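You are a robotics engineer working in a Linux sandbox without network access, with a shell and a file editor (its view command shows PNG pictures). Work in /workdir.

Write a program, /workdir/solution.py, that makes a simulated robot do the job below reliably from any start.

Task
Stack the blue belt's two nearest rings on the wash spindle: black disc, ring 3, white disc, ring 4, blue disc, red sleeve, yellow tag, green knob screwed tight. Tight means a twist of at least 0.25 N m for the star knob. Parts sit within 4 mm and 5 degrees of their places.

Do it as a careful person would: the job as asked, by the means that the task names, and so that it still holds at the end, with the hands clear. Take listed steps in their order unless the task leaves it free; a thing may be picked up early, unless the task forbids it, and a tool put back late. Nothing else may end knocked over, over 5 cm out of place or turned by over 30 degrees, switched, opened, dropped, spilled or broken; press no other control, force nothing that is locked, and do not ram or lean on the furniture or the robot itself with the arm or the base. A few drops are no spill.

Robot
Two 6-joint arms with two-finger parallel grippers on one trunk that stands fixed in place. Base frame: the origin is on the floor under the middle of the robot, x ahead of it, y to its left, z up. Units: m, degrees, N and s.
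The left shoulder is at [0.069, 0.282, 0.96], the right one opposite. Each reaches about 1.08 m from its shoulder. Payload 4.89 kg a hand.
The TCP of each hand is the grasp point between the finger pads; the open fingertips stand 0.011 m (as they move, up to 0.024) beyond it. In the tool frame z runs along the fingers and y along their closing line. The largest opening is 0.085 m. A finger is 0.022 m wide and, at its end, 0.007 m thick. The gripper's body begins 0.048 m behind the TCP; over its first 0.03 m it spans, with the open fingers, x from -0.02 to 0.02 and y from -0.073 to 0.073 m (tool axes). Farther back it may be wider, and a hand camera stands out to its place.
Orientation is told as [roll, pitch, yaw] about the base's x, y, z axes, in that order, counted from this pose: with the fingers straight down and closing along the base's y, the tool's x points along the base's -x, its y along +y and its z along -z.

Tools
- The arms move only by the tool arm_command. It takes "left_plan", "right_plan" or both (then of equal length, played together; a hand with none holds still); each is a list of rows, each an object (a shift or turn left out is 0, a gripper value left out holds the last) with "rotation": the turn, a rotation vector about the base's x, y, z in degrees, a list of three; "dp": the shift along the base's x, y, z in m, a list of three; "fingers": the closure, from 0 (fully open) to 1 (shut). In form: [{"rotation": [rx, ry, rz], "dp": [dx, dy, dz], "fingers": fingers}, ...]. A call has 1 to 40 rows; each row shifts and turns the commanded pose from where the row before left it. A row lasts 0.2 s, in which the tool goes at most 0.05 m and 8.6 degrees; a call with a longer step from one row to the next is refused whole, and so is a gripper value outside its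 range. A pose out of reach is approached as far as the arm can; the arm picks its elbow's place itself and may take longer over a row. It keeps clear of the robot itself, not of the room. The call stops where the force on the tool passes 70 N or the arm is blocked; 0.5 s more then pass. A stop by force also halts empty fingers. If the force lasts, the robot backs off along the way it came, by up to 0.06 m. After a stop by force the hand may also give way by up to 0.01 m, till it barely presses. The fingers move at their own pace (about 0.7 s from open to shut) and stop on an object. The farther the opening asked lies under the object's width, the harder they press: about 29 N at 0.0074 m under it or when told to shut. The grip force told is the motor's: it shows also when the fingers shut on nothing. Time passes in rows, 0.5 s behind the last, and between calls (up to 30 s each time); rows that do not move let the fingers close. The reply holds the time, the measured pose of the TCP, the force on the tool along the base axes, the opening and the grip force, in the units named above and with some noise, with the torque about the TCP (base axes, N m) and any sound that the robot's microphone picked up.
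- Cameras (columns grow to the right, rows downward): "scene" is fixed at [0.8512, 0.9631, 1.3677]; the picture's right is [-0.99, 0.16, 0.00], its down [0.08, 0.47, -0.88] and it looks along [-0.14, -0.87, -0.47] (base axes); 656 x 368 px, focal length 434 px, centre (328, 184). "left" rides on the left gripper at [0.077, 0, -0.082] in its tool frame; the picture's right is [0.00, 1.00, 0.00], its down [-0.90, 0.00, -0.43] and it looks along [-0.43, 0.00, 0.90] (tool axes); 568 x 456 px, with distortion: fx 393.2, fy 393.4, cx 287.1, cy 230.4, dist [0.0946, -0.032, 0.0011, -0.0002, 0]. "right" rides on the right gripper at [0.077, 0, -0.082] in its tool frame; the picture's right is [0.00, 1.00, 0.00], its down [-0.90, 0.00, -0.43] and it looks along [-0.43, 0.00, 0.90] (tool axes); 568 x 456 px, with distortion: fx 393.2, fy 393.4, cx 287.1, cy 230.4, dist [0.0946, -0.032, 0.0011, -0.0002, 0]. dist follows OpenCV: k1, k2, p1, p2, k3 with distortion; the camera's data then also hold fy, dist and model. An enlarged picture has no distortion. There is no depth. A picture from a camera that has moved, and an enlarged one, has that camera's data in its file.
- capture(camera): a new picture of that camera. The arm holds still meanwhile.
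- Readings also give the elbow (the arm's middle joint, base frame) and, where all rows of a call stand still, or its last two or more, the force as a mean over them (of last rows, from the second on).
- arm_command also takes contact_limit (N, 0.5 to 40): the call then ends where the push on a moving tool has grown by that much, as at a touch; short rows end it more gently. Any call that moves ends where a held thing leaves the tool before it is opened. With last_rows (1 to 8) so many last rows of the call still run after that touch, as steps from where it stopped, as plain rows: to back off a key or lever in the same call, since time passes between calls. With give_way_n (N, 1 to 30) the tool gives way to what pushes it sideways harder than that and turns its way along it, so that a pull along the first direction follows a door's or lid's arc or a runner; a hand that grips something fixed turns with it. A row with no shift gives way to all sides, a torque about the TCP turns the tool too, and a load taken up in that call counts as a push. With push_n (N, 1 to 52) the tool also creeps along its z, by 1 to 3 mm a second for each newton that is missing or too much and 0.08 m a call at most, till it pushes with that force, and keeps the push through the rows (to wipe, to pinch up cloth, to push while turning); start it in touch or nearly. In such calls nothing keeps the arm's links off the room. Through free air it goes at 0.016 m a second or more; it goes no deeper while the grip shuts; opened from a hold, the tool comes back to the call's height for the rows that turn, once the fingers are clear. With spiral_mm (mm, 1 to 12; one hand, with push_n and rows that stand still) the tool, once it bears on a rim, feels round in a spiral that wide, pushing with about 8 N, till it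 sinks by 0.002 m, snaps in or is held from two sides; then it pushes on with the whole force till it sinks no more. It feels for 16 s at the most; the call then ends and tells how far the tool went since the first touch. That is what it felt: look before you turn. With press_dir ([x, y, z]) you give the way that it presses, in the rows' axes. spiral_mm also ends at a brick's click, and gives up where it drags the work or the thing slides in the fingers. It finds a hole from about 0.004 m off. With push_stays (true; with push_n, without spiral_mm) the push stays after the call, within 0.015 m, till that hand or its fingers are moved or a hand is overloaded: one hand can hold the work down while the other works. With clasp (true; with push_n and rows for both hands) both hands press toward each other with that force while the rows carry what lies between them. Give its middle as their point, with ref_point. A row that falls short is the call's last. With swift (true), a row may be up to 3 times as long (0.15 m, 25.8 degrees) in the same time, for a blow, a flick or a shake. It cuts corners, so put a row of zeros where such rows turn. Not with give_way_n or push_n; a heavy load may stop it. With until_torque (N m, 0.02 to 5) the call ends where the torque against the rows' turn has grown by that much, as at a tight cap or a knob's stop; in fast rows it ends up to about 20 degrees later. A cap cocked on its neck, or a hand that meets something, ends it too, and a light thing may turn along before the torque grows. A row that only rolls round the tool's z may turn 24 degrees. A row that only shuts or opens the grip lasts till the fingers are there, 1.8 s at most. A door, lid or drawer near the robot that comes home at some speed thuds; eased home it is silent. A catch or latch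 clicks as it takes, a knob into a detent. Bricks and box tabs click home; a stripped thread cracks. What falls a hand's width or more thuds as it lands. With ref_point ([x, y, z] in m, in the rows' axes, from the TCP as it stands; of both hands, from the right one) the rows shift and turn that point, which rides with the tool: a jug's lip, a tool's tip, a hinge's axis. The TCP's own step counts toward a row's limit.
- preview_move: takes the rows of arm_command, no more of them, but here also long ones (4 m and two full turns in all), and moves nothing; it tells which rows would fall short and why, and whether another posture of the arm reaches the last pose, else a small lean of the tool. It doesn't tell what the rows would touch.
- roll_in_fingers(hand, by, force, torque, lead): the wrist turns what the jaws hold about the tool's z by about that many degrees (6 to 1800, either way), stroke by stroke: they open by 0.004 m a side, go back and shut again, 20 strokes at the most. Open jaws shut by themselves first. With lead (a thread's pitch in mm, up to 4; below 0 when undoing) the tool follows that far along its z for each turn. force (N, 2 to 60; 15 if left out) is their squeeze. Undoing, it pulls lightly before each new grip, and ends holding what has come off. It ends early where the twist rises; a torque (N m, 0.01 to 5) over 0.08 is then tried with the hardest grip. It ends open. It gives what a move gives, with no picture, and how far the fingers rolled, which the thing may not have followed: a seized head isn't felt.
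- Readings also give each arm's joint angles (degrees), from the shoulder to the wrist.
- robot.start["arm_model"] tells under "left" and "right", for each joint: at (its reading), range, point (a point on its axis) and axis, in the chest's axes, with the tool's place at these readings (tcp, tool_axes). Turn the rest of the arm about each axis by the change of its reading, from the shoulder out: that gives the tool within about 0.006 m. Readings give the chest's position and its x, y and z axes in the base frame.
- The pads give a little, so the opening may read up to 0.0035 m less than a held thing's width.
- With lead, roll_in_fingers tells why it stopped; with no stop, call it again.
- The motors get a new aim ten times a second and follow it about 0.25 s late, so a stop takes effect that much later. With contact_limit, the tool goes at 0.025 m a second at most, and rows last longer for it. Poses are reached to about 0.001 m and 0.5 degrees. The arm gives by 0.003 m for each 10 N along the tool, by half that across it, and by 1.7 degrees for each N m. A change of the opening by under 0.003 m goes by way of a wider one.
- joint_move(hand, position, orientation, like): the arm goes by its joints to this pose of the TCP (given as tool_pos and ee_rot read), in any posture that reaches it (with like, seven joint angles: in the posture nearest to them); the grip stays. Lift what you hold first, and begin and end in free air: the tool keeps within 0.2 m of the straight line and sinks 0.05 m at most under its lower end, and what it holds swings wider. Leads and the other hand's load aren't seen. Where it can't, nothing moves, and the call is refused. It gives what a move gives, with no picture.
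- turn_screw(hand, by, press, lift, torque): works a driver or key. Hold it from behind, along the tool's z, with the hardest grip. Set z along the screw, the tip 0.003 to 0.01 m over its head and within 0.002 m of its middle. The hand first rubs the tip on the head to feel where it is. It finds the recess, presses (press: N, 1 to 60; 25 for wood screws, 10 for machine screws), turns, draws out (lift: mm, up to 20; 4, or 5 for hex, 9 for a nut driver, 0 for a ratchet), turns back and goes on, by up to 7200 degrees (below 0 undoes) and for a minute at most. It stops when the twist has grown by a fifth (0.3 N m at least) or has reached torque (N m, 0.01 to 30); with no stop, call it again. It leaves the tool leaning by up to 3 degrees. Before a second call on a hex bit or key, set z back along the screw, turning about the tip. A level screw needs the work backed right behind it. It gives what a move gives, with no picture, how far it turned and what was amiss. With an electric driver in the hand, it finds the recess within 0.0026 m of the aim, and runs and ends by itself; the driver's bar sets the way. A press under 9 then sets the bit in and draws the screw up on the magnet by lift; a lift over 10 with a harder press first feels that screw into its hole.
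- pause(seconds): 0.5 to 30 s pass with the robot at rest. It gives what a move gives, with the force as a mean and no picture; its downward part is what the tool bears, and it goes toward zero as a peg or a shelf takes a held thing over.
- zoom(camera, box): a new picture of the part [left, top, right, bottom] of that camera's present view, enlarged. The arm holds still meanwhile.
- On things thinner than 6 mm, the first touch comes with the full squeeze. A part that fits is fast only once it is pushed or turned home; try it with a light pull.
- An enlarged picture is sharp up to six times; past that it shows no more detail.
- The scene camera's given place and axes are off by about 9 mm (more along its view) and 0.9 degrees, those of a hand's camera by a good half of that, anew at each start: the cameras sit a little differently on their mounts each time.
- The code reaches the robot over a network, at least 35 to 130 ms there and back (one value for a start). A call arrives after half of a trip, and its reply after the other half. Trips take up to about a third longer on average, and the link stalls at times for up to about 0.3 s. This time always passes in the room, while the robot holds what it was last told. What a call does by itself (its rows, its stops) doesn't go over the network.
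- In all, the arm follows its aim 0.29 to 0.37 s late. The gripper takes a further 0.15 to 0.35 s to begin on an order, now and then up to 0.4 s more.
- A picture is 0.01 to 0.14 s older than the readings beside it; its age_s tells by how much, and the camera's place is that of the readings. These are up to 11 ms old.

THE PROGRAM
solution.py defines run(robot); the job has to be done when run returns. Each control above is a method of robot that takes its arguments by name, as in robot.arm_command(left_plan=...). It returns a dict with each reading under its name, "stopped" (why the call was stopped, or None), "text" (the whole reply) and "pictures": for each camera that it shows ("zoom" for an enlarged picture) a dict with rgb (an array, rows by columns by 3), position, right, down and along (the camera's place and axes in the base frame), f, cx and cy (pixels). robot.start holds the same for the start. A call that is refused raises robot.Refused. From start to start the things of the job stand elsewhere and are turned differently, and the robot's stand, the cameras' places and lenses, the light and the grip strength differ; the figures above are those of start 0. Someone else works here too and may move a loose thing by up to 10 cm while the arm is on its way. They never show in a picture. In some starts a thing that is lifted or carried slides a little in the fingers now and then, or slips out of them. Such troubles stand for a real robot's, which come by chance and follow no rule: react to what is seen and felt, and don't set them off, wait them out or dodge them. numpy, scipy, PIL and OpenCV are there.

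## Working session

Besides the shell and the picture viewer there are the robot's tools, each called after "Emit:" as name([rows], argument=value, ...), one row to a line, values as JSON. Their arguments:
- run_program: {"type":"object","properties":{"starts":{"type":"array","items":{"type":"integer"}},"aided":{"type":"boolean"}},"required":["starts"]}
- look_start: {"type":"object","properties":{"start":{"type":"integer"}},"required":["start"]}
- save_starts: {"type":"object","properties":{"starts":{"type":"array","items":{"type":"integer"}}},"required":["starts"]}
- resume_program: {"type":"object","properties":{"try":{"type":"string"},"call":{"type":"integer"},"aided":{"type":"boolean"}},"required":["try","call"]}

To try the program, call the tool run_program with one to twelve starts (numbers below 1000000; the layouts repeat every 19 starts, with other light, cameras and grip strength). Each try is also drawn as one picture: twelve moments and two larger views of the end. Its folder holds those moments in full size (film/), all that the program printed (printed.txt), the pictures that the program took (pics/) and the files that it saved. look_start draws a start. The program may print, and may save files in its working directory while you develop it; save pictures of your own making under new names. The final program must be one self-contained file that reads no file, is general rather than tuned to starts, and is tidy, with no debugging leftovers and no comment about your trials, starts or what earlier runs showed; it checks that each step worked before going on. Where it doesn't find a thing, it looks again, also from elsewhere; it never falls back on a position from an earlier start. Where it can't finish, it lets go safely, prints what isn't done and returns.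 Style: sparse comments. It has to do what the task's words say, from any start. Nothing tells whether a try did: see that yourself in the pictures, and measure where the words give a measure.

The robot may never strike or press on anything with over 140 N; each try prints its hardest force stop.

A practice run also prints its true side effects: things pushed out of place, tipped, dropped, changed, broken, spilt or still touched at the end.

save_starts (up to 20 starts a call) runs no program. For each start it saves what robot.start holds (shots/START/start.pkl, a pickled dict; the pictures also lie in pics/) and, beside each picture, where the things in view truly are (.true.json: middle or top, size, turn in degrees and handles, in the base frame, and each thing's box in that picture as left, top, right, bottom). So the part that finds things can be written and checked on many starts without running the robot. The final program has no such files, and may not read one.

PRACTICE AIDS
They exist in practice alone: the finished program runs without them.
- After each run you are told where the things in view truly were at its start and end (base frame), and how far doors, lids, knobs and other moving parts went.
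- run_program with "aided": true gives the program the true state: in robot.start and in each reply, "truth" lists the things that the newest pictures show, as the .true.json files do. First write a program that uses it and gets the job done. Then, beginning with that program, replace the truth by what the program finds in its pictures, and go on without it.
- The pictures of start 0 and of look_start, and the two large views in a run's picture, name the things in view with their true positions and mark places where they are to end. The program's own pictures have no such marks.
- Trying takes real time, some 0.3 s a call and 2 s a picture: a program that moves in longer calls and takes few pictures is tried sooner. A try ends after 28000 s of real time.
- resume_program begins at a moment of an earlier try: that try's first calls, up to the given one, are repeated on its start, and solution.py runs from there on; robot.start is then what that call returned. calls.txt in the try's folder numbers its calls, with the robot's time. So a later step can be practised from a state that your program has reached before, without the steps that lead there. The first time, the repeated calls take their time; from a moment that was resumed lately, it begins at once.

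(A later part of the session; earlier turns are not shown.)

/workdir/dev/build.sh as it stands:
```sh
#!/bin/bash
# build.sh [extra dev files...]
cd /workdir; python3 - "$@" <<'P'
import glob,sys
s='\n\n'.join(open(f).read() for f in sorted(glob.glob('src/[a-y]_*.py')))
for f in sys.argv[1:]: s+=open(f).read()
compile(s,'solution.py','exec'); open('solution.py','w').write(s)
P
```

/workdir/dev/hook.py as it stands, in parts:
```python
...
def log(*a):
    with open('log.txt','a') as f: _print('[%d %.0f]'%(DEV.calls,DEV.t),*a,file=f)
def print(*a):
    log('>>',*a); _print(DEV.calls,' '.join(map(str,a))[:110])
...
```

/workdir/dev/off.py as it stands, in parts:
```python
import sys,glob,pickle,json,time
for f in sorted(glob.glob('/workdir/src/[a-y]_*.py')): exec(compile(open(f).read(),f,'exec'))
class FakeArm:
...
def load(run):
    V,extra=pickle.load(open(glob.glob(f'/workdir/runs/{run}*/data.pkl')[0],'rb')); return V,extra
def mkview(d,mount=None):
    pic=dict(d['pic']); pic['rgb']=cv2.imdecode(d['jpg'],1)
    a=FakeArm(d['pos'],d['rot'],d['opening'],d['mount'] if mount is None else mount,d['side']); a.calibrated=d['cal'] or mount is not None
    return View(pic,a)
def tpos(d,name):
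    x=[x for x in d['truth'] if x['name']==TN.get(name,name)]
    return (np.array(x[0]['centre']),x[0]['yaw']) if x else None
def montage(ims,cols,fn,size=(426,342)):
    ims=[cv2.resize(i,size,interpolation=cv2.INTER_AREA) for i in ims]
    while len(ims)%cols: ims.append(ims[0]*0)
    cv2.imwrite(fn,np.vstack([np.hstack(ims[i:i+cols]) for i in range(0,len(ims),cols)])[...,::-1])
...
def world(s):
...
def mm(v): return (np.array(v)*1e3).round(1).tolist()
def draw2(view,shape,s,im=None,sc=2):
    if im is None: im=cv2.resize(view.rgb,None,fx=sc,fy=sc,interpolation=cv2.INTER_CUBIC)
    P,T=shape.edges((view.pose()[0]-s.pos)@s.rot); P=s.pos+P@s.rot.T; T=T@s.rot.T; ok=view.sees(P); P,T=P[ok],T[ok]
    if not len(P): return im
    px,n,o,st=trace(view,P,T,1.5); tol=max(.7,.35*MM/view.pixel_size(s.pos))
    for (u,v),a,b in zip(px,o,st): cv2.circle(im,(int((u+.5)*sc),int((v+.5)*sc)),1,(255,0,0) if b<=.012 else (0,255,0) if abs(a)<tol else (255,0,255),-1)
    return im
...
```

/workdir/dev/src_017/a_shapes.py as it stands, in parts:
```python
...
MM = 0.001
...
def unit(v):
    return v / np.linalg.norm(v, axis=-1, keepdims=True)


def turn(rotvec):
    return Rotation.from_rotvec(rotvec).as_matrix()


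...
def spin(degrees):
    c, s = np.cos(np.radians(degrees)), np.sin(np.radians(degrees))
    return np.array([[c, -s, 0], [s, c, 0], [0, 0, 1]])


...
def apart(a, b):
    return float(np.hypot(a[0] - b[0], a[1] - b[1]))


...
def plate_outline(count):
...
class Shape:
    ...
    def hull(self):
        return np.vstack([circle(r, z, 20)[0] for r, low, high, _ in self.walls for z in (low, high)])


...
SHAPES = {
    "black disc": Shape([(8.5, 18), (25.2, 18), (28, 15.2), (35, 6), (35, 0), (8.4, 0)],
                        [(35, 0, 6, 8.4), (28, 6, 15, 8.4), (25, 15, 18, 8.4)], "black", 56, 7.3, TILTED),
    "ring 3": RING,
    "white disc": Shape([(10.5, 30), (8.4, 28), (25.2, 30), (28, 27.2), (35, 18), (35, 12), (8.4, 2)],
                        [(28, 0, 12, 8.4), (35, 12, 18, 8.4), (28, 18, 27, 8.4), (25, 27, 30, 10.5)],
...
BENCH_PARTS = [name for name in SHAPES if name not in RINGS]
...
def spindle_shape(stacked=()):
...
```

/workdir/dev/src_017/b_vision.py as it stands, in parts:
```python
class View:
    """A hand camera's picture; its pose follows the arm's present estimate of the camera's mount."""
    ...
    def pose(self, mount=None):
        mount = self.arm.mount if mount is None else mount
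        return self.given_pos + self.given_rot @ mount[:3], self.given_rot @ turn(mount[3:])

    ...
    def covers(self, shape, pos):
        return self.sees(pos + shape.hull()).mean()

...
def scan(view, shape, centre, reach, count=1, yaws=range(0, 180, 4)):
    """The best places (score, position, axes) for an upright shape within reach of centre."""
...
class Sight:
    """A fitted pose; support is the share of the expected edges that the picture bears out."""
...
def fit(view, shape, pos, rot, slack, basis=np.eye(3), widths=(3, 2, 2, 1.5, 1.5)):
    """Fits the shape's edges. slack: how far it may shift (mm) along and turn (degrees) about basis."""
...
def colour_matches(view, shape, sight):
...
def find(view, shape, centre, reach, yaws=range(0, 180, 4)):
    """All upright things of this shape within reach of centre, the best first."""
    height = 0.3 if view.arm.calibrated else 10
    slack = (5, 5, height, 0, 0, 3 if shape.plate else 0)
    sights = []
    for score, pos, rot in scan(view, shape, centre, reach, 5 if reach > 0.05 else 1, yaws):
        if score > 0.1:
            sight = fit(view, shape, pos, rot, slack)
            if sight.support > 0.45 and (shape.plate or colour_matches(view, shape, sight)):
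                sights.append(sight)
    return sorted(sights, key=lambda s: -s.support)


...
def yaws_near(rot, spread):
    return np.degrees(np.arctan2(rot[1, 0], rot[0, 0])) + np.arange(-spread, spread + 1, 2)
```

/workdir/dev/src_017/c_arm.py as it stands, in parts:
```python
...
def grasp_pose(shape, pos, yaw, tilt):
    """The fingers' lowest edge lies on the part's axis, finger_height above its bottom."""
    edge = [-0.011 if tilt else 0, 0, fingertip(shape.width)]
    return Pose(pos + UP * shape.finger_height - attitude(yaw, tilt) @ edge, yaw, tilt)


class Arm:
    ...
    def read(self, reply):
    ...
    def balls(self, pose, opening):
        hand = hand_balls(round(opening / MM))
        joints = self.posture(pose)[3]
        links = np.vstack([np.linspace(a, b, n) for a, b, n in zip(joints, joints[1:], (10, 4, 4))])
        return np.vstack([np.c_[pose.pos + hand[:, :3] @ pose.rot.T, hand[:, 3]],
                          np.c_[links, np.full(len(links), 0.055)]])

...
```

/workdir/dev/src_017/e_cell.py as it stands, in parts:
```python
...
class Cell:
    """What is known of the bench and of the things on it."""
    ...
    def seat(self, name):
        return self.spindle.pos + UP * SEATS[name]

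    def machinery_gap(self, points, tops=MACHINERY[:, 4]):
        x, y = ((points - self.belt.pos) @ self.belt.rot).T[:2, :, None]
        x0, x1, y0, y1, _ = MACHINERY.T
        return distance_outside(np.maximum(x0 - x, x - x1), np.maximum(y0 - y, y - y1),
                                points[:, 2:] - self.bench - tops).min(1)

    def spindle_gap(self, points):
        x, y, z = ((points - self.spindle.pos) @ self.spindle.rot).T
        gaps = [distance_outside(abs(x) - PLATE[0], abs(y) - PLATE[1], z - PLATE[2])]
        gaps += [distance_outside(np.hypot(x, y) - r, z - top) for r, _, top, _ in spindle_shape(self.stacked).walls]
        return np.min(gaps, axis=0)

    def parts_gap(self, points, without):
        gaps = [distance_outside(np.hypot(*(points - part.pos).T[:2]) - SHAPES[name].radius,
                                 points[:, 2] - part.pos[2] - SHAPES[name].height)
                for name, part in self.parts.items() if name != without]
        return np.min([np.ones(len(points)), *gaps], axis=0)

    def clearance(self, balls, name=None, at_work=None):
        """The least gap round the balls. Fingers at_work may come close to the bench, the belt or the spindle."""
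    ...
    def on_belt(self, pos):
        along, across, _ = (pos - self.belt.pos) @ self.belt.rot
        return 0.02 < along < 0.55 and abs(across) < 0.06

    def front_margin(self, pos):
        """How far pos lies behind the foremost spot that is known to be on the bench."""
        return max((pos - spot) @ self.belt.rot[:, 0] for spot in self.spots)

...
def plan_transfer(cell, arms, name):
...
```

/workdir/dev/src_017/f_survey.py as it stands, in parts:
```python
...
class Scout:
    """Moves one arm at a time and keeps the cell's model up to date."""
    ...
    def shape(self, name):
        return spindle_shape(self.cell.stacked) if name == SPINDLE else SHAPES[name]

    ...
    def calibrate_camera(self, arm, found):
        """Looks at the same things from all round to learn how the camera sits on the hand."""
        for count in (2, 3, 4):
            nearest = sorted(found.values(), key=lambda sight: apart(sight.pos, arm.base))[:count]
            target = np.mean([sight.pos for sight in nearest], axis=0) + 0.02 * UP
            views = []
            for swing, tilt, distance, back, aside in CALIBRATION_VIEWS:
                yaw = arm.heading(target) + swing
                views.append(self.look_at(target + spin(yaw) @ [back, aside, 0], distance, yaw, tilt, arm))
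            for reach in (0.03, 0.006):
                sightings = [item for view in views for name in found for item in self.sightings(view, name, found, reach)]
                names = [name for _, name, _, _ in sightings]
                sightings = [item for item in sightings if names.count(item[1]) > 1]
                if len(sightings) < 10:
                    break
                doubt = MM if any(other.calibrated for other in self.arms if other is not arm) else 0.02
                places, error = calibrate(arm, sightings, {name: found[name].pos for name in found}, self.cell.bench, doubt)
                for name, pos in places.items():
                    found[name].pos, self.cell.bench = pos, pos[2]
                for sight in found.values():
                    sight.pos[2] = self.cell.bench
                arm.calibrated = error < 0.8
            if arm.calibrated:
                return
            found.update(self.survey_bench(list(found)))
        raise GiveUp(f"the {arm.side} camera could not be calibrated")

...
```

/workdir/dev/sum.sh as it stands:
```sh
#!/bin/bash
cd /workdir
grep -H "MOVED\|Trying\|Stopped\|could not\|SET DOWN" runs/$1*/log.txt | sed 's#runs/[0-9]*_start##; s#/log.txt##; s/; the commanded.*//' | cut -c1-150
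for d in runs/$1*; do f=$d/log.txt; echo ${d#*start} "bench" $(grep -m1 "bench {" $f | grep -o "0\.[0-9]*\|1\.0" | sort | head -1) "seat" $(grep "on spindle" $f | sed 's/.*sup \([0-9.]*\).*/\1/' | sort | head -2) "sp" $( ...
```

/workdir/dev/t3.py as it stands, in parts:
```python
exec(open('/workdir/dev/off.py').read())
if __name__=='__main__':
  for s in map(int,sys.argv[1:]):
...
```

```bash
cd /workdir; dev/sum.sh 020; grep -H -B3 -A5 "left the" runs/020*/log.txt | sed 's#runs/020_start##; s#/log.txt##; s/; the commanded.*//' | cut -c1-170 | grep -v "  spindle 0\|load sup"
```

```text
112:[255 565] SET DOWN [ 0.712 -0.047  0.799]
113:[61 130] >> Trying again: the black disc is not where it was.
113:[69 146]   MOVED {'black disc': ([-42.5, 56.5, 0.0], 'err [-0.5, 0.9, -1.0] tilt 0')}
113:[248 560] SET DOWN [0.635 0.005 0.799]
114:[169 363] >> Trying again: the ring 4 left the fingers.
115:[60 133] >> Trying again: the black disc is not where it was.
115:[67 151]   MOVED {'black disc': ([-5.0, -78.2, 0.0], 'err [-0.2, 0.7, -0.4] tilt 0')}
115:[107 247] >> Trying again: the ring 3 left the fingers.
116:[218 441] >> Trying again: the yellow tag is not where it was.
116:[228 466]   MOVED {'yellow tag': ([29.2, 58.2, -0.0], 'err [0.9, -0.5, -0.5] tilt 0')}
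117:[264 559] SET DOWN [0.688 0.064 0.799]
120:[129 268] >> Trying again: stopped in row 22 (right hand): the held thing left the tool
120:[135 277]   MOVED {'white disc': ([6.6, -133.1, 0.0], 'err [-0.0, 0.0, -0.4] tilt 0')}
120:[176 360] >> Trying again: stopped in row 3 (right hand): the held thing left the tool
120:[246 516] >> Trying again: the red sleeve is not where it was.
120:[255 537]   MOVED {'red sleeve': ([36.6, 37.9, -0.0], 'err [1.2, 0.5, -0.4] tilt 0')}
110 bench 0.59 seat 0.70 0.75 sp 0.47 0.48 load 0.71 0.71 spirals 1 nudge [0.4, 0.9] F [-0.2, -0.1, -1.0] lim 3 cal 29/0.11 30/0.11 rolls 3
111 bench 0.64 seat 0.71 0.74 sp 0.51 0.53 load 0.41 0.52 spirals 5 nudge [-0.7, 1.3] F [0.0, -0.6, -0.5] lim 3 cal 32/0.14 24/0.14 rolls 3
112 bench 0.59 seat 0.53 0.76 sp 0.54 0.55 load 0.55 0.67 spirals 4 nudge [-0.5, 0.7] F [-0.1, -0.3, -0.6] lim 3 cal 23/0.20 19/0.17 rolls 3
113 bench 0.73 seat 0.75 0.78 sp 0.61 0.64 load 0.70 0.76 spirals 3 nudge [-0.7, 0.1] F [0.2, -0.4, -0.4] lim 3 cal 31/0.10 32/0.10 rolls 3
114 bench 0.77 seat 0.75 0.75 sp 0.61 0.64 load 0.60 0.75 spirals 3 nudge [-0.6, 0.5] F [0.6, -0.2, -0.9] lim 3 cal 35/0.09 29/0.10 rolls 3
115 bench 0.59 seat 0.66 0.67 sp 0.51 0.56 load 0.68 0.70 spirals 0 nudge [-0.0, 0.8] F [-0.7, 0.4, -0.9] lim 3 cal 34/0.09 28/0.07 rolls 3
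116 bench 0.61 seat 0.76 0.78 sp 0.63 0.66 load 0.70 0.73 spirals 2 nudge [0.2, 1.1] F [-0.5, 0.2, -0.4] lim 3 cal 30/0.17 21/0.08 rolls 3
117 bench 0.65 seat 0.77 0.82 sp 0.61 0.64 load 0.62 0.66 spirals 3 nudge [-0.5, 0.6] F [-0.5, -0.3, -0.6] lim 3 cal 38/0.12 26/0.09 rolls 3
118 bench 0.71 seat 0.71 0.76 sp 0.58 0.62 load 0.59 0.66 spirals 2 nudge [0.7, 0.2] F [-1.0, -0.1, -0.5] lim 3 cal 37/0.07 28/0.13 rolls 3
119 bench 0.46 seat 0.67 0.75 sp 0.53 0.61 load 0.60 0.67 spirals 4 nudge [0.6, 1.7] F [-0.7, -0.3, -0.5] lim 3 cal 35/0.14 28/0.14 rolls 3
120 bench 0.74 seat 0.70 0.73 sp 0.52 0.57 load 0.49 0.51 spirals 4 nudge [-0.1, 0.9] F [1.0, 1.6, 0.0] lim 3 cal 28/0.16 20/0.14 rolls 3
121 bench 0.58 seat 0.74 0.78 sp 0.60 0.62 load 0.67 0.76 spirals 1 nudge [0.6, 0.3] F [0.4, -1.6, 0.9] lim 3 cal 34/0.15 23/0.11 rolls 3
114-[160 339]   refit 0.76 True err [-0.0, 0.5, -0.0] tilt 0
114-[160 339] TAKE ring 4 right 45 -145 -130 relay None
114-[168 361]   took True err [0.3, -0.1, -0.5] tilt 0 0.0798 [-0.1, 0.1, 0.6]
114:[169 363]   ! arm_command stopped in row 6 (right hand): the held thing left the tool
114-[169 363]   touch h 105.7 off [239.7, -176.3] F [-0.1, 0.9, -0.8] lim 15
114:[169 363] >> Trying again: the ring 4 left the fingers.
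114-[177 378] TAKE ring 4 right 45 -145 -130 relay None
114-[185 395]   took True err [-0.4, -0.0, -0.5] tilt 0 0.0799 [-4.2, -1.8, 3.9]
--
115-[97 221]   refit 0.67 True err [0.3, 0.4, 0.1] tilt 0
115-[97 221] TAKE ring 3 right 45 155 170 relay None
115-[106 245]   took True err [0.6, 1.0, -0.4] tilt 0 0.0796 [0.6, 0.2, 0.4]
115:[107 247] >> Trying again: the ring 3 left the fingers.
115:[108 248]   ! arm_command stopped in row 1 (right hand): the held thing left the tool
115-[115 262] TAKE ring 3 right 45 155 170 relay None
115-[128 286]   took True err [-0.1, 0.2, -0.4] tilt 0 0.0797 [0.0, 0.9, 0.5]
--
120-[118 241]   refit 0.71 True err [0.4, -0.1, 0.1] tilt 0
120-[118 241] TAKE white disc right 45 -80 -105 relay None
120-[127 261]   took True err [0.3, 0.1, -0.4] tilt 0 0.0564 [-0.8, -0.1, -0.3]
120:[129 268]   ! arm_command stopped in row 22 (right hand): the held thing left the tool
120:[129 268] >> Trying again: stopped in row 22 (right hand): the held thing left the tool
120-[135 277]   MOVED {'white disc': ([6.6, -133.1, 0.0], 'err [-0.0, 0.0, -0.4] tilt 0')}
120-[135 277] TAKE white disc right 45 80 70 relay None
120-[146 299]   took True err [0.4, -0.1, -0.4] tilt 0 0.0558 [0.4, 0.6, 1.3]
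--
120-[162 334]   refit 0.71 True err [1.0, -0.2, 0.1] tilt 0
120-[162 334] TAKE ring 4 right 45 -110 -105 relay None
120-[174 357]   took True err [-0.0, 0.1, -0.3] tilt 0 0.0798 [-1.3, -0.7, 0.1]
120:[176 360]   ! arm_command stopped in row 3 (right hand): the held thing left the tool
120:[176 360] >> Trying again: stopped in row 3 (right hand): the held thing left the tool
120-[184 372] TAKE ring 4 right 45 -110 -105 relay None
120-[196 393]   took True err [-0.4, -0.3, -0.3] tilt 0 0.0796 [-2.8, 0.6, 4.1]
```

```bash
cd /workdir; head -12 runs/020_start114/log.txt | cut -c1-220; python3 - <<'E'
exec(open('dev/off.py').read())
V,ex=load('020_start114'); last=None
for d in V:
    for x in d['truth']:
        if x['name']=='wash spindle':
            c=np.round(x['centre'],3).tolist()
            if last is None or apart(c,last)>.002: print(d['call'],d['tag'],c,'tool',d['pos'].round(2)); last=c
E
echo; grep -v "load sup\|touch\|spiral\|  spindle\|on spindle\|refit\|roll" runs/020_start119/log.txt | cut -c1-200
```

```text
[15 37] bench {'black disc': 0.91, 'blue disc': 0.94, 'red sleeve': 0.77, 'yellow tag': 0.85, 'green knob': 0.87, 'spindle': 0.93, 'white disc': 0.79}
[32 69] cal left 35 res 0.08 [0.8, -2.6, -0.7, 1.5, 4.3, -4.5] bench 0.7999
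[32 69] cal left 35 res 0.09 [0.7, -2.5, -0.7, 1.7, 4.4, -4.5] bench 0.8000
[59 132] bench {'black disc': 0.9, 'blue disc': 0.91, 'red sleeve': 0.77, 'yellow tag': 0.84, 'green knob': 0.88, 'spindle': 0.9, 'white disc': 0.8}
[75 159] cal right 29 res 0.11 [0.5, 0.0, 2.8, -0.2, 0.6, -6.4] bench 0.7996
[75 159] cal right 29 res 0.10 [0.5, 0.0, 2.9, -0.1, 0.6, -6.4] bench 0.7995
[80 169] rings [[938.6, -207.8, 879.5], [1045.9, -210.3, 879.5]] belt [868.5, -208.3, 879.5]
[80 169] TAKE black disc left 45 150 130 relay None
[90 195]   took True err [-0.3, 0.5, -0.5] tilt 0 0.0559 [0.0, -0.4, 0.4]
[93 202]   load sup 0.81 shift [0.1, 0.3, 0.6] y 0.3 tilt 45.6 err [-0.6, 0.6, 0.5] tilt 0
[93 202]   spindle 0.83 [804.4, -33.9, 799.5] err [-0.6, 0.1, -0.0] tilt 0
[95 204]   load sup 0.79 shift [-0.1, -0.2, 0.2] y 0.2 tilt 45.8 err [0.1, -0.1, 0.1] tilt 1
5  [0.756, -0.109, 0.874] tool [ 0.66 -0.27  1.18]
35 cal x [0.797, -0.045, 0.875] tool [ 0.74 -0.2   1.  ]
37 cal x [0.805, -0.034, 0.874] tool [ 0.62 -0.14  1.  ]

[21 54] bench {'black disc': 0.78, 'white disc': 0.72, 'blue disc': 0.84, 'red sleeve': 0.77, 'yellow tag': 0.92, 'green knob': 0.78, 'spindle': 0.46}
[38 87] cal left 36 res 0.13 [-7.1, -1.5, 8.6, -8.2, 7.2, 5.8] bench 0.8000
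[38 87] cal left 35 res 0.14 [-7.0, -1.3, 8.7, -7.4, 7.2, 4.9] bench 0.8000
[99 250] bench {'black disc': 0.92, 'blue disc': 0.88, 'red sleeve': 0.75, 'yellow tag': 0.92, 'green knob': 0.85, 'white disc': 0.76, 'spindle': 0.74}
[115 279] cal right 11 res 0.12 [-2.2, -4.3, -20.2, -11.4, 4.0, 7.1] bench 0.7991
[115 279] cal right 28 res 0.14 [-1.3, -4.3, -19.9, -11.4, 1.4, 6.6] bench 0.7988
[120 289] rings [[829.0, -273.1, 878.9], [945.4, -260.4, 878.8]] belt [767.3, -258.6, 878.8]
[120 289] TAKE black disc left 45 110 70 relay None
[130 314]   took True err [-0.6, -0.1, -1.2] tilt 0 0.0548 [0.7, -1.2, 0.1]
[152 360] TAKE ring 3 right 45 -140 -125 relay None
[161 384]   took True err [-0.7, -0.2, -1.1] tilt 0 0.08 [-0.3, 0.2, 0.7]
[179 418] TAKE white disc left 45 115 100 relay None
[189 444]   took True err [-0.4, 0.3, -1.2] tilt 0 0.0563 [0.3, 0.6, 0.0]
[208 485] TAKE ring 4 right 45 -130 -120 relay None
[219 510]   took True err [-0.7, -0.7, -1.2] tilt 0 0.0797 [-2.6, -1.5, 2.2]
[234 539] TAKE blue disc left 45 145 120 relay None
[245 566]   took True err [-0.9, -0.0, -1.5] tilt 0 0.0378 [-0.4, -0.6, -1.0]
[259 595] TAKE red sleeve right 45 -80 -120 relay None
[271 625]   took True err [-0.5, -0.4, -1.2] tilt 0 0.0282 [0.4, 0.2, 0.5]
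[286 654] TAKE yellow tag right 45 110 85 relay None
[295 679]   took True err [0.2, 0.4, -1.2] tilt 0 0.0462 [0.3, -0.3, -0.3]
[312 716] TAKE green knob left 0 -25 -65 relay None
[327 747]   took True err [0.5, -0.4, -1.2] tilt 0 0.0393 [-1.0, 0.3, 0.1]
[356 968] >> All parts are stacked and the knob is tight.
```

```bash
cd /workdir; cat > dev/t28.py <<'E'
exec(open('dev/off.py').read())
V,ex=load(sys.argv[1]); lo,hi=int(sys.argv[2]),int(sys.argv[3])
ims=[]
for d in V:
    if not lo<=d['call']<=hi: continue
    v=mkview(d); out=[]; im=None
    for n in ['spindle',*BENCH_PARTS]:
        t=tpos(d,n)
        if not t: continue
        sh=spindle_shape(()) if n=='spindle' else SHAPES[n]; p=np.r_[t[0][:2],.8]; R=spin(t[1])
        if v.covers(sh,p)<.8: continue
        sc,pos,rot=scan(v,sh,p,.03,1,yaws_near(R,4))[0]
        s=fit(v,sh,pos,rot,(5,5,10,0,0,3 if sh.plate else 0))
        out.append('%s sc%.2f sup%.2f %s col%d'%(n[:3],sc,s.support,np.round((s.pos-p)*1e3).astype(int).tolist(),sh.plate or colour_matches(v,sh,s)))
        im=draw2(v,sh,s,im)
    print(d['call'],d['side'][0],' | '.join(out)); ims.append(cv2.resize(v.rgb,None,fx=2,fy=2) if im is None else im)
montage(ims,4,'/tmp/m.png',(480,385))
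E
python3 dev/t28.py 020_start119 39 56; python3 - <<'E'
import glob,re,numpy as np
M=[]
for f in glob.glob('/workdir/runs/0[12]*/log.txt'):
    last={}
    for l in open(f):
        m=re.search(r'cal (left|right) (\d+) res (\S+) (\[.*\])',l)
        if m: last.setdefault(m[1],[int(m[2])]).append(eval(m[4]))
    M+=[(v[0],*v[-1]) for v in last.values()]
M=np.array(M); print(len(M),M[:,1:].std(0).round(1),abs(M[:,1:]).max(0)); print(M[np.argsort(M[:,0])][:14])
E
```

```text
41 r spi sc0.57 sup0.36 [4, -4, -2] col1 | whi sc0.58 sup0.75 [3, 2, -14] col1 | yel sc0.80 sup0.37 [5, -15, -2] col1
43 r whi sc0.60 sup0.49 [-2, -1, -9] col1
45 r spi sc0.42 sup0.36 [-3, 12, 1] col1 | whi sc0.56 sup0.42 [3, -7, -2] col1
47 r whi sc0.62 sup0.76 [-1, 0, -20] col1 | blu sc0.66 sup0.75 [-3, 1, -22] col1 | yel sc0.80 sup0.86 [-3, -1, -20] col1
49 r spi sc0.56 sup0.32 [7, 2, -4] col1
51 r spi sc0.51 sup0.32 [-1, -2, 2] col1 | bla sc0.62 sup0.43 [2, -27, -1] col1 | whi sc0.57 sup0.69 [-1, 6, -12] col1 | blu sc0.58 sup0.42 [-5, -14, -3] col1 | red sc0.45 sup0.36 [3, -28, 0] col0 | yel sc0.78 sup0.41 [5, -15, -1] col1 | gre sc0.22 sup0.45 [-6, -28, -2] col1
53 r 
55 r whi sc0.57 sup0.38 [2, -1, -6] col1 | blu sc0.63 sup0.46 [-1, -5, -10] col1 | yel sc0.73 sup0.77 [6, -4, -20] col1
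110 [3.4 2.6 6.3 6.5 4.6 4.9] [ 7.9  6.9 19.9 19.1 10.9 12.5]
[[ 11.   -1.3  -4.3 -19.9 -11.4   1.4   6.6]
 [ 12.    0.6   0.8   2.7  -6.3   2.5  -7.8]
 [ 12.   -5.1  -4.5  -8.   -9.2   5.1  -4. ]
 [ 13.   -1.5  -0.2  -8.    4.6   0.2  -0.1]
 [ 13.   -5.   -4.4  -8.8  -8.5   4.5  -3.4]
 [ 15.    7.    3.7 -11.7  14.6   3.   -3.8]
 [ 16.    2.1   0.5 -11.1  -2.7  -6.8   0.1]
 [ 16.    1.5   0.1 -11.3  -4.   -5.8   0.9]
 [ 17.    6.7   3.7 -11.9  14.4   3.6  -2.5]
 [ 17.   -3.6  -1.2  -7.3   5.3   1.3  -2.9]
 [ 17.    1.1   4.4  14.5   6.   -8.1   2.8]
 [ 18.   -1.1  -1.2   2.   -1.3  -0.6   0.1]
 [ 18.    5.6   2.9  -3.8  -2.    0.5  -0.3]
 [ 19.    3.8   6.1   4.1  -7.9   1.   -4.4]]
```

View /tmp/m.png

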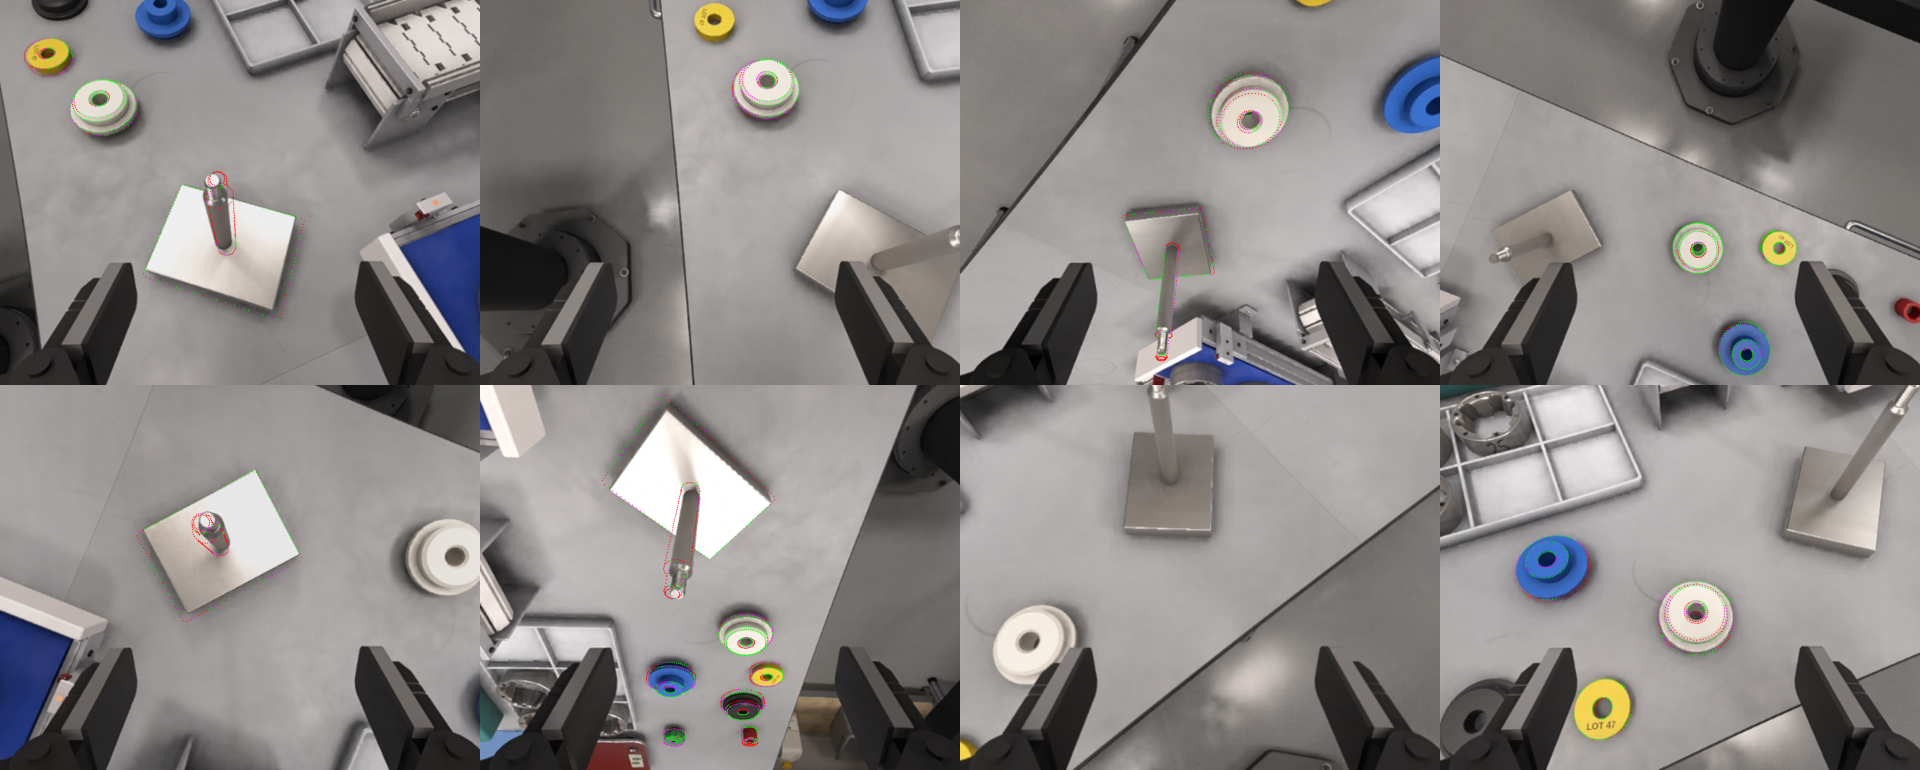

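```bash
cd /workdir; python3 - <<'E'
p='src/b_vision.py'; s=open(p).read()
old='''    height = 0.3 if view.arm.calibrated else 10
    slack = (5, 5, height, 0, 0, 3 if shape.plate else 0)
    sights = []
    for score, pos, rot in scan(view, shape, centre, reach, 5 if reach > 0.05 else 1, yaws):
        if score > 0.1:
            sight = fit(view, shape, pos, rot, slack)
'''
new='''    height, depths = (0.3, [0]) if view.arm.calibrated else (10, [0, -0.009, 0.009, -0.018, 0.018])
    slack = (5, 5, height, 0, 0, 3 if shape.plate else 0)
    sights = []
    for score, pos, rot in scan(view, shape, centre, reach, 5 if reach > 0.05 else 1, yaws):
        if score > 0.1:
            ray = unit(pos - view.pose()[0])
            sight = max((fit(view, shape, pos + depth * ray, rot, slack) for depth in depths), key=lambda s: s.support)
'''
assert old in s; open(p,'w').write(s.replace(old,new))
E
cat > dev/t29.py <<'E'
import sys,glob,pickle,os
os.environ['OMP_NUM_THREADS']='1'; os.environ['OPENBLAS_NUM_THREADS']='1'
SRC=sys.argv[1]
exec(open('dev/off.py').read().replace('/workdir/src',SRC))
cv2.setNumThreads(1)
def one(job):
    run,side,err=job
    V,ex=pickle.load(open(run+'/data.pkl','rb'))
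    true=[d['mount'] for d in V if d['side']==side and d['cal']][-1]
    vs=[d for d in V if d['tag']=='cal x' and d['side']==side and not d['cal']][:8]
    if len(vs)<8: return None
    arm=FakeArm(None,None,side=side); arm.base=np.array([.069,.282*(1 if side=='left' else -1),.96]); arm.heading=lambda t:0
    views=[]
    for d in vs:
        v=mkview(d,true); p,R=v.pose(); R2=R@turn(-err[3:]); p2=p-R2@err[:3]
        pic=dict(d['pic']); pic.update(rgb=v.rgb,position=p2,right=R2[:,0],down=R2[:,1],along=R2[:,2])
        arm.pos,arm.rot,arm.opening=d['pos'],d['rot'],d['opening']; views.append(View(pic,arm))
    sc=Scout.__new__(Scout); sc.cell=Cell(); sc.arms=[arm]; it=iter(views); sc.look_at=lambda *a:next(it)
    def fail(*a): raise GiveUp
    sc.survey_bench=fail; found={}; rng=np.random.default_rng(1)
    for n in ['spindle',*BENCH_PARTS]:
        for d in vs+V:
            t=tpos(d,n)
            if t: found[n]=Sight(np.r_[t[0][:2]+rng.normal(0,.006,2),.8],spin(t[1]+rng.normal())); break
    t0=time.time()
    try: sc.calibrate_camera(arm,found); r='ok'
    except GiveUp: r='FAIL'
    return run[5:],side,r,mm(err),mm(arm.mount-err),round(time.time()-t0,1)
if __name__=='__main__':
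    import multiprocessing as mp
    rng=np.random.default_rng(0); jobs=[]
    for run in sorted(glob.glob('runs/020*')+glob.glob('runs/017*')):
        for side in('left','right'):
            e=rng.normal(0,1,6)*[5,5,0,9,9,9]*np.array(1e-3); e[2]=rng.choice([-1,1])*rng.uniform(.014,.026); jobs.append((run,side,e))
    R=[r for r in mp.Pool(os.cpu_count()).map(one,jobs) if r]
    bad=[r for r in R if r[2]!='ok' or max(map(abs,r[4][:3]))>1.5]
    print(len(R),'bad',len(bad),'time',np.mean([r[5] for r in R]).round(1))
    for r in bad[:8]: print(r)
E
nproc; python3 dev/t29.py /workdir/dev/src_017; python3 dev/t29.py /workdir/src
```

```text
2
48 bad 17 time 1.2
('017_start19', 'right', 'FAIL', [-3.5, -6.3, 22.8, 0.4, -20.9, -2.0], [3.5, 6.3, -22.8, -0.4, 20.9, 2.0], 0.5)
('017_start20', 'right', 'FAIL', [1.8, 4.5, -21.8, -6.7, -8.3, -4.1], [-1.8, -4.5, 21.8, 6.7, 8.3, 4.1], 0.8)
('017_start21', 'right', 'FAIL', [3.9, 7.5, -18.7, 13.6, 12.1, 7.0], [-3.9, -7.5, 18.7, -13.6, -12.1, -7.0], 0.8)
('017_start22', 'left', 'FAIL', [-1.6, 7.3, -24.5, 16.2, 11.8, 3.2], [1.6, -7.3, 24.5, -16.2, -11.8, -3.2], 0.8)
('017_start24', 'right', 'FAIL', [-3.2, -1.9, -22.7, -11.5, 5.7, 5.2], [3.2, 1.9, 22.7, 11.5, -5.7, -5.2], 0.5)
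('017_start25', 'right', 'FAIL', [0.8, -2.9, -17.2, -12.6, 4.5, 8.9], [-0.8, 2.9, 17.2, 12.6, -4.5, -8.9], 0.6)
('017_start26', 'right', 'ok', [0.5, -0.4, -14.8, 6.2, -6.8, 12.8], [4.0, -4.8, 9.8, -13.7, -10.2, 6.5], 1.2)
('017_start27', 'right', 'ok', [-7.1, 1.3, 19.0, -9.3, -9.4, 2.4], [-6.2, -3.4, -7.8, 0.3, 17.9, -16.0], 1.0)
48 bad 2 time 2.1
('017_start19', 'right', 'ok', [-3.5, -6.3, 22.8, 0.4, -20.9, -2.0], [-9.0, 2.7, -0.5, 6.5, 23.2, 3.3], 1.4)
('020_start112', 'right', 'ok', [-0.0, -2.8, 16.0, 27.6, -0.7, -18.1], [-0.9, -2.1, -0.0, -5.2, 2.4, 3.5], 1.8)
```

```bash
cd /workdir; cat > dev/t30.py <<'E'
import sys; sys.argv=['x','/workdir/src']
exec(open('dev/t29.py').read().split("if __name__")[0])
_c=calibrate
def calibrate(arm,ss,*a):
    r=_c(arm,ss,*a); vs=[]
    for v,*_ in ss:
        if v not in vs: vs.append(v)
    print(' ',len(ss),[[n[:2] for w,n,_,_ in ss if w is v] for v in vs],'res %.2f'%r[1],mm(arm.mount)); return r
print(one(('runs/017_start19','right',np.array([-3.5, -6.3, 22.8, 0.4, -20.9, -2.0])*1e-3)))
print(one(('runs/020_start112','right',np.array([-0.0, -2.8, 16.0, 27.6, -0.7, -18.1])*1e-3)))
E
python3 dev/t30.py
```

```text
('017_start19', 'right', 'FAIL', [-3.5, -6.3, 22.8, 0.4, -20.9, -2.0], [3.5, 6.3, -22.8, -0.4, 20.9, 2.0], 0.9)
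  13 [['sp', 'sp', 'bl', 'wh'], ['bl', 'wh'], ['bl', 'wh'], ['sp', 'sp', 'bl'], ['bl', 'wh']] res 0.11 [-1.8, -7.2, 13.0, 18.1, 3.1, -12.3]
  20 [['sp', 'sp', 'bl', 'wh'], ['bl', 'wh'], ['sp', 'sp', 'bl', 'wh'], ['bl', 'wh'], ['sp', 'sp', 'bl'], ['sp', 'sp', 'bl', 'wh'], ['wh']] res 0.25 [-0.8, -4.5, 16.2, 23.2, 1.5, -14.9]
('020_start112', 'right', 'ok', [-0.0, -2.8, 16.0, 27.6, -0.7, -18.1], [-0.8, -1.7, 0.2, -4.4, 2.2, 3.2], 1.9)
```

```bash
cd /workdir; python3 - <<'E'
p='src/f_survey.py'; s=open(p).read()
old=s[s.index("            for reach in (0.03, 0.006):"):s.index("            if arm.calibrated:\n                return\n")]
new='''            for reach in (0.045, 0.015, 0.015, 0.006):
                sightings = [item for view in views for name in found for item in self.sightings(view, name, found, reach)]
                names = [name for _, name, _, _ in sightings]
                sightings = [item for item in sightings if names.count(item[1]) > 1]
                if len(sightings) < 8:
                    break
                doubt = MM if any(other.calibrated for other in self.arms if other is not arm) else 0.02
                places, error = calibrate(arm, sightings, {name: found[name].pos for name in found}, self.cell.bench, doubt)
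                for name, pos in places.items():
                    found[name].pos, self.cell.bench = pos, pos[2]
                for sight in found.values():
                    sight.pos[2] = self.cell.bench
                arm.calibrated = reach < 0.01 and error < 0.5 and len(sightings) >= 14
'''
open(p,'w').write(s.replace(old,new))
E
sed -i 's/bad=\[r for r in R/print("rms",np.sqrt(np.mean(np.array([r[4] for r in R if r[2]=="ok"])**2,0)).round(2)); bad=[r for r in R/' dev/t29.py
python3 dev/t30.py; python3 dev/t29.py /workdir/src
```

```text
  9 [['wh', 'bl'], ['wh'], ['bl'], ['wh'], ['sp', 'sp', 'bl'], ['wh']] res 0.12 [-13.1, -3.4, 22.4, 7.3, 4.4, 1.5]
  17 [['sp', 'sp', 'wh', 'bl'], ['wh'], ['sp', 'sp', 'wh', 'bl'], ['wh'], ['sp', 'sp'], ['sp', 'sp', 'wh', 'bl'], ['wh']] res 0.22 [-8.2, -4.6, 20.6, 5.1, -9.6, 0.2]
  19 [['sp', 'sp', 'wh', 'bl'], ['wh'], ['sp', 'sp', 'wh', 'bl'], ['wh'], ['sp', 'sp'], ['sp', 'sp', 'wh', 'bl'], ['sp', 'sp', 'wh']] res 0.21 [-5.3, -5.2, 22.9, 2.9, -16.4, 0.3]
  19 [['sp', 'sp', 'wh', 'bl'], ['wh'], ['sp', 'sp', 'wh', 'bl'], ['wh'], ['sp', 'sp'], ['sp', 'sp', 'wh', 'bl'], ['sp', 'sp', 'wh']] res 0.23 [-4.1, -6.3, 23.1, 0.3, -19.1, -1.0]
('017_start19', 'right', 'ok', [-3.5, -6.3, 22.8, 0.4, -20.9, -2.0], [-0.6, -0.0, 0.3, -0.1, 1.8, 1.0], 4.1)
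  13 [['sp', 'sp', 'bl', 'wh'], ['bl', 'wh'], ['bl', 'wh'], ['sp', 'sp', 'bl'], ['bl', 'wh']] res 0.11 [-1.8, -7.2, 13.0, 18.1, 3.1, -12.3]
  20 [['sp', 'sp', 'bl', 'wh'], ['bl', 'wh'], ['sp', 'sp', 'bl', 'wh'], ['bl', 'wh'], ['sp', 'sp', 'bl'], ['sp', 'sp', 'bl', 'wh'], ['wh']] res 0.21 [-1.1, -4.6, 15.7, 23.1, 2.2, -14.8]
  18 [['sp', 'sp', 'bl', 'wh'], ['bl', 'wh'], ['sp', 'sp', 'bl', 'wh'], ['bl', 'wh'], ['sp', 'sp', 'bl'], ['bl', 'wh'], ['wh']] res 0.14 [-1.2, -3.8, 15.4, 24.8, 2.1, -14.5]
  18 [['sp', 'sp', 'bl', 'wh'], ['bl', 'wh'], ['sp', 'sp', 'bl', 'wh'], ['bl', 'wh'], ['sp', 'sp', 'bl'], ['bl', 'wh'], ['wh']] res 0.16 [-0.4, -2.8, 15.7, 27.4, 0.2, -17.0]
('020_start112', 'right', 'ok', [-0.0, -2.8, 16.0, 27.6, -0.7, -18.1], [-0.4, -0.0, -0.3, -0.2, 0.9, 1.1], 4.5)
rms [0.27 0.28 0.2  0.69 0.68 0.72]
48 bad 1 time 5.5
('020_start114', 'right', 'FAIL', [-1.9, 12.8, 15.0, -11.0, 1.8, -0.3], [0.2, 0.6, 0.8, 1.5, -0.6, -0.7], 3.9)
```

```bash
cd /workdir; ls shots | sort -n | tr '\n' ' '; cat > dev/t31.py <<'E'
import os,sys
os.environ['OMP_NUM_THREADS']='1'; os.environ['OPENBLAS_NUM_THREADS']='1'
exec(open('/workdir/dev/off.py').read())
def one(job):
    s,seed=job; rng=np.random.default_rng(seed); arms,c=world(s)
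    name=rng.choice(['spindle','spindle','spindle',*BENCH_PARTS]); o=c.spindle if name=='spindle' else c.parts[name]
    for _ in range(200):
        a=rng.uniform(0,7); p=o.pos+rng.uniform(.05,.1)*np.array([np.cos(a),np.sin(a),0])
        P=np.vstack([p+plate_outline(9)[0]@o.rot.T if name=='spindle' else p+SHAPES[name].hull()]); P[:,2]=.805
        g=min(c.machinery_gap(P).min(),c.parts_gap(P,name).min(),1 if name=='spindle' else c.spindle_gap(P).min())
        if g>.015 and c.front_margin(p)>-.04: break
    else: return None
    o.pos=p; worst=1
    if seed%2: c.spots=[c.parts[n].pos for n in BENCH_PARTS]+[c.spindle.pos]
    for n in SHAPES:
      for k in range(4):
        try: pl=plan_transfer(c,arms,n)
        except GiveUp: return s,seed,str(name),p[:2].round(3).tolist(),round(g*1e3),'NONE '+n
        A=grasp_pose(SHAPES[n],c.parts[n].pos,pl.take_yaw,pl.tilt); B=grasp_pose(SHAPES[n],c.seat(n) if pl.relay is None else pl.relay,pl.set_yaw,pl.tilt)
        worst=min(worst,c.clearance(pl.arm.balls(A,SHAPES[n].span),n,'belt' if c.on_belt(c.parts[n].pos) else 'bench'),c.clearance(pl.arm.balls(B,SHAPES[n].span),n,'spindle' if pl.relay is None else 'bench'))
        if pl.relay is None: break
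        c.parts[n].pos=pl.relay
      del c.parts[n]; c.stacked+=(n,)
    return s,seed,str(name),p[:2].round(3).tolist(),round(g*1e3),'ok' if worst>.002 else 'tight %.1f'%(worst*1e3)
if __name__=='__main__':
    import multiprocessing as mp
    R=[r for r in mp.Pool(2).map(one,[(s,s*100+k) for s in range(19) for k in range(int(sys.argv[1]))]) if r]
    print(len(R),sum(r[5]=='ok' for r in R))
    for r in R:
        if r[5]!='ok': print(r)
E
time python3 dev/t31.py 12
```

```text
0 1 2 3 4 5 6 7 8 9 10 11 12 13 14 15 16 17 18 228 219
(18, 1800, 'green knob', [0.564, 0.284], 93, 'tight -0.1')
(18, 1801, 'yellow tag', [0.604, 0.116], 21, 'tight -0.1')
(18, 1803, 'green knob', [0.668, 0.262], 46, 'tight -0.1')
(18, 1804, 'green knob', [0.628, 0.379], 100, 'tight -0.1')
(18, 1805, 'green knob', [0.592, 0.28], 87, 'tight -0.1')
(18, 1808, 'yellow tag', [0.616, 0.075], 41, 'tight -0.1')
(18, 1809, 'green knob', [0.698, 0.249], 30, 'tight -0.1')
(18, 1810, 'white disc', [0.606, 0.041], 16, 'tight -0.1')
(18, 1811, 'yellow tag', [0.636, 0.073], 25, 'tight -0.1')
real	7m31.296s
user	14m54.579s
sys	0m0.288s
```

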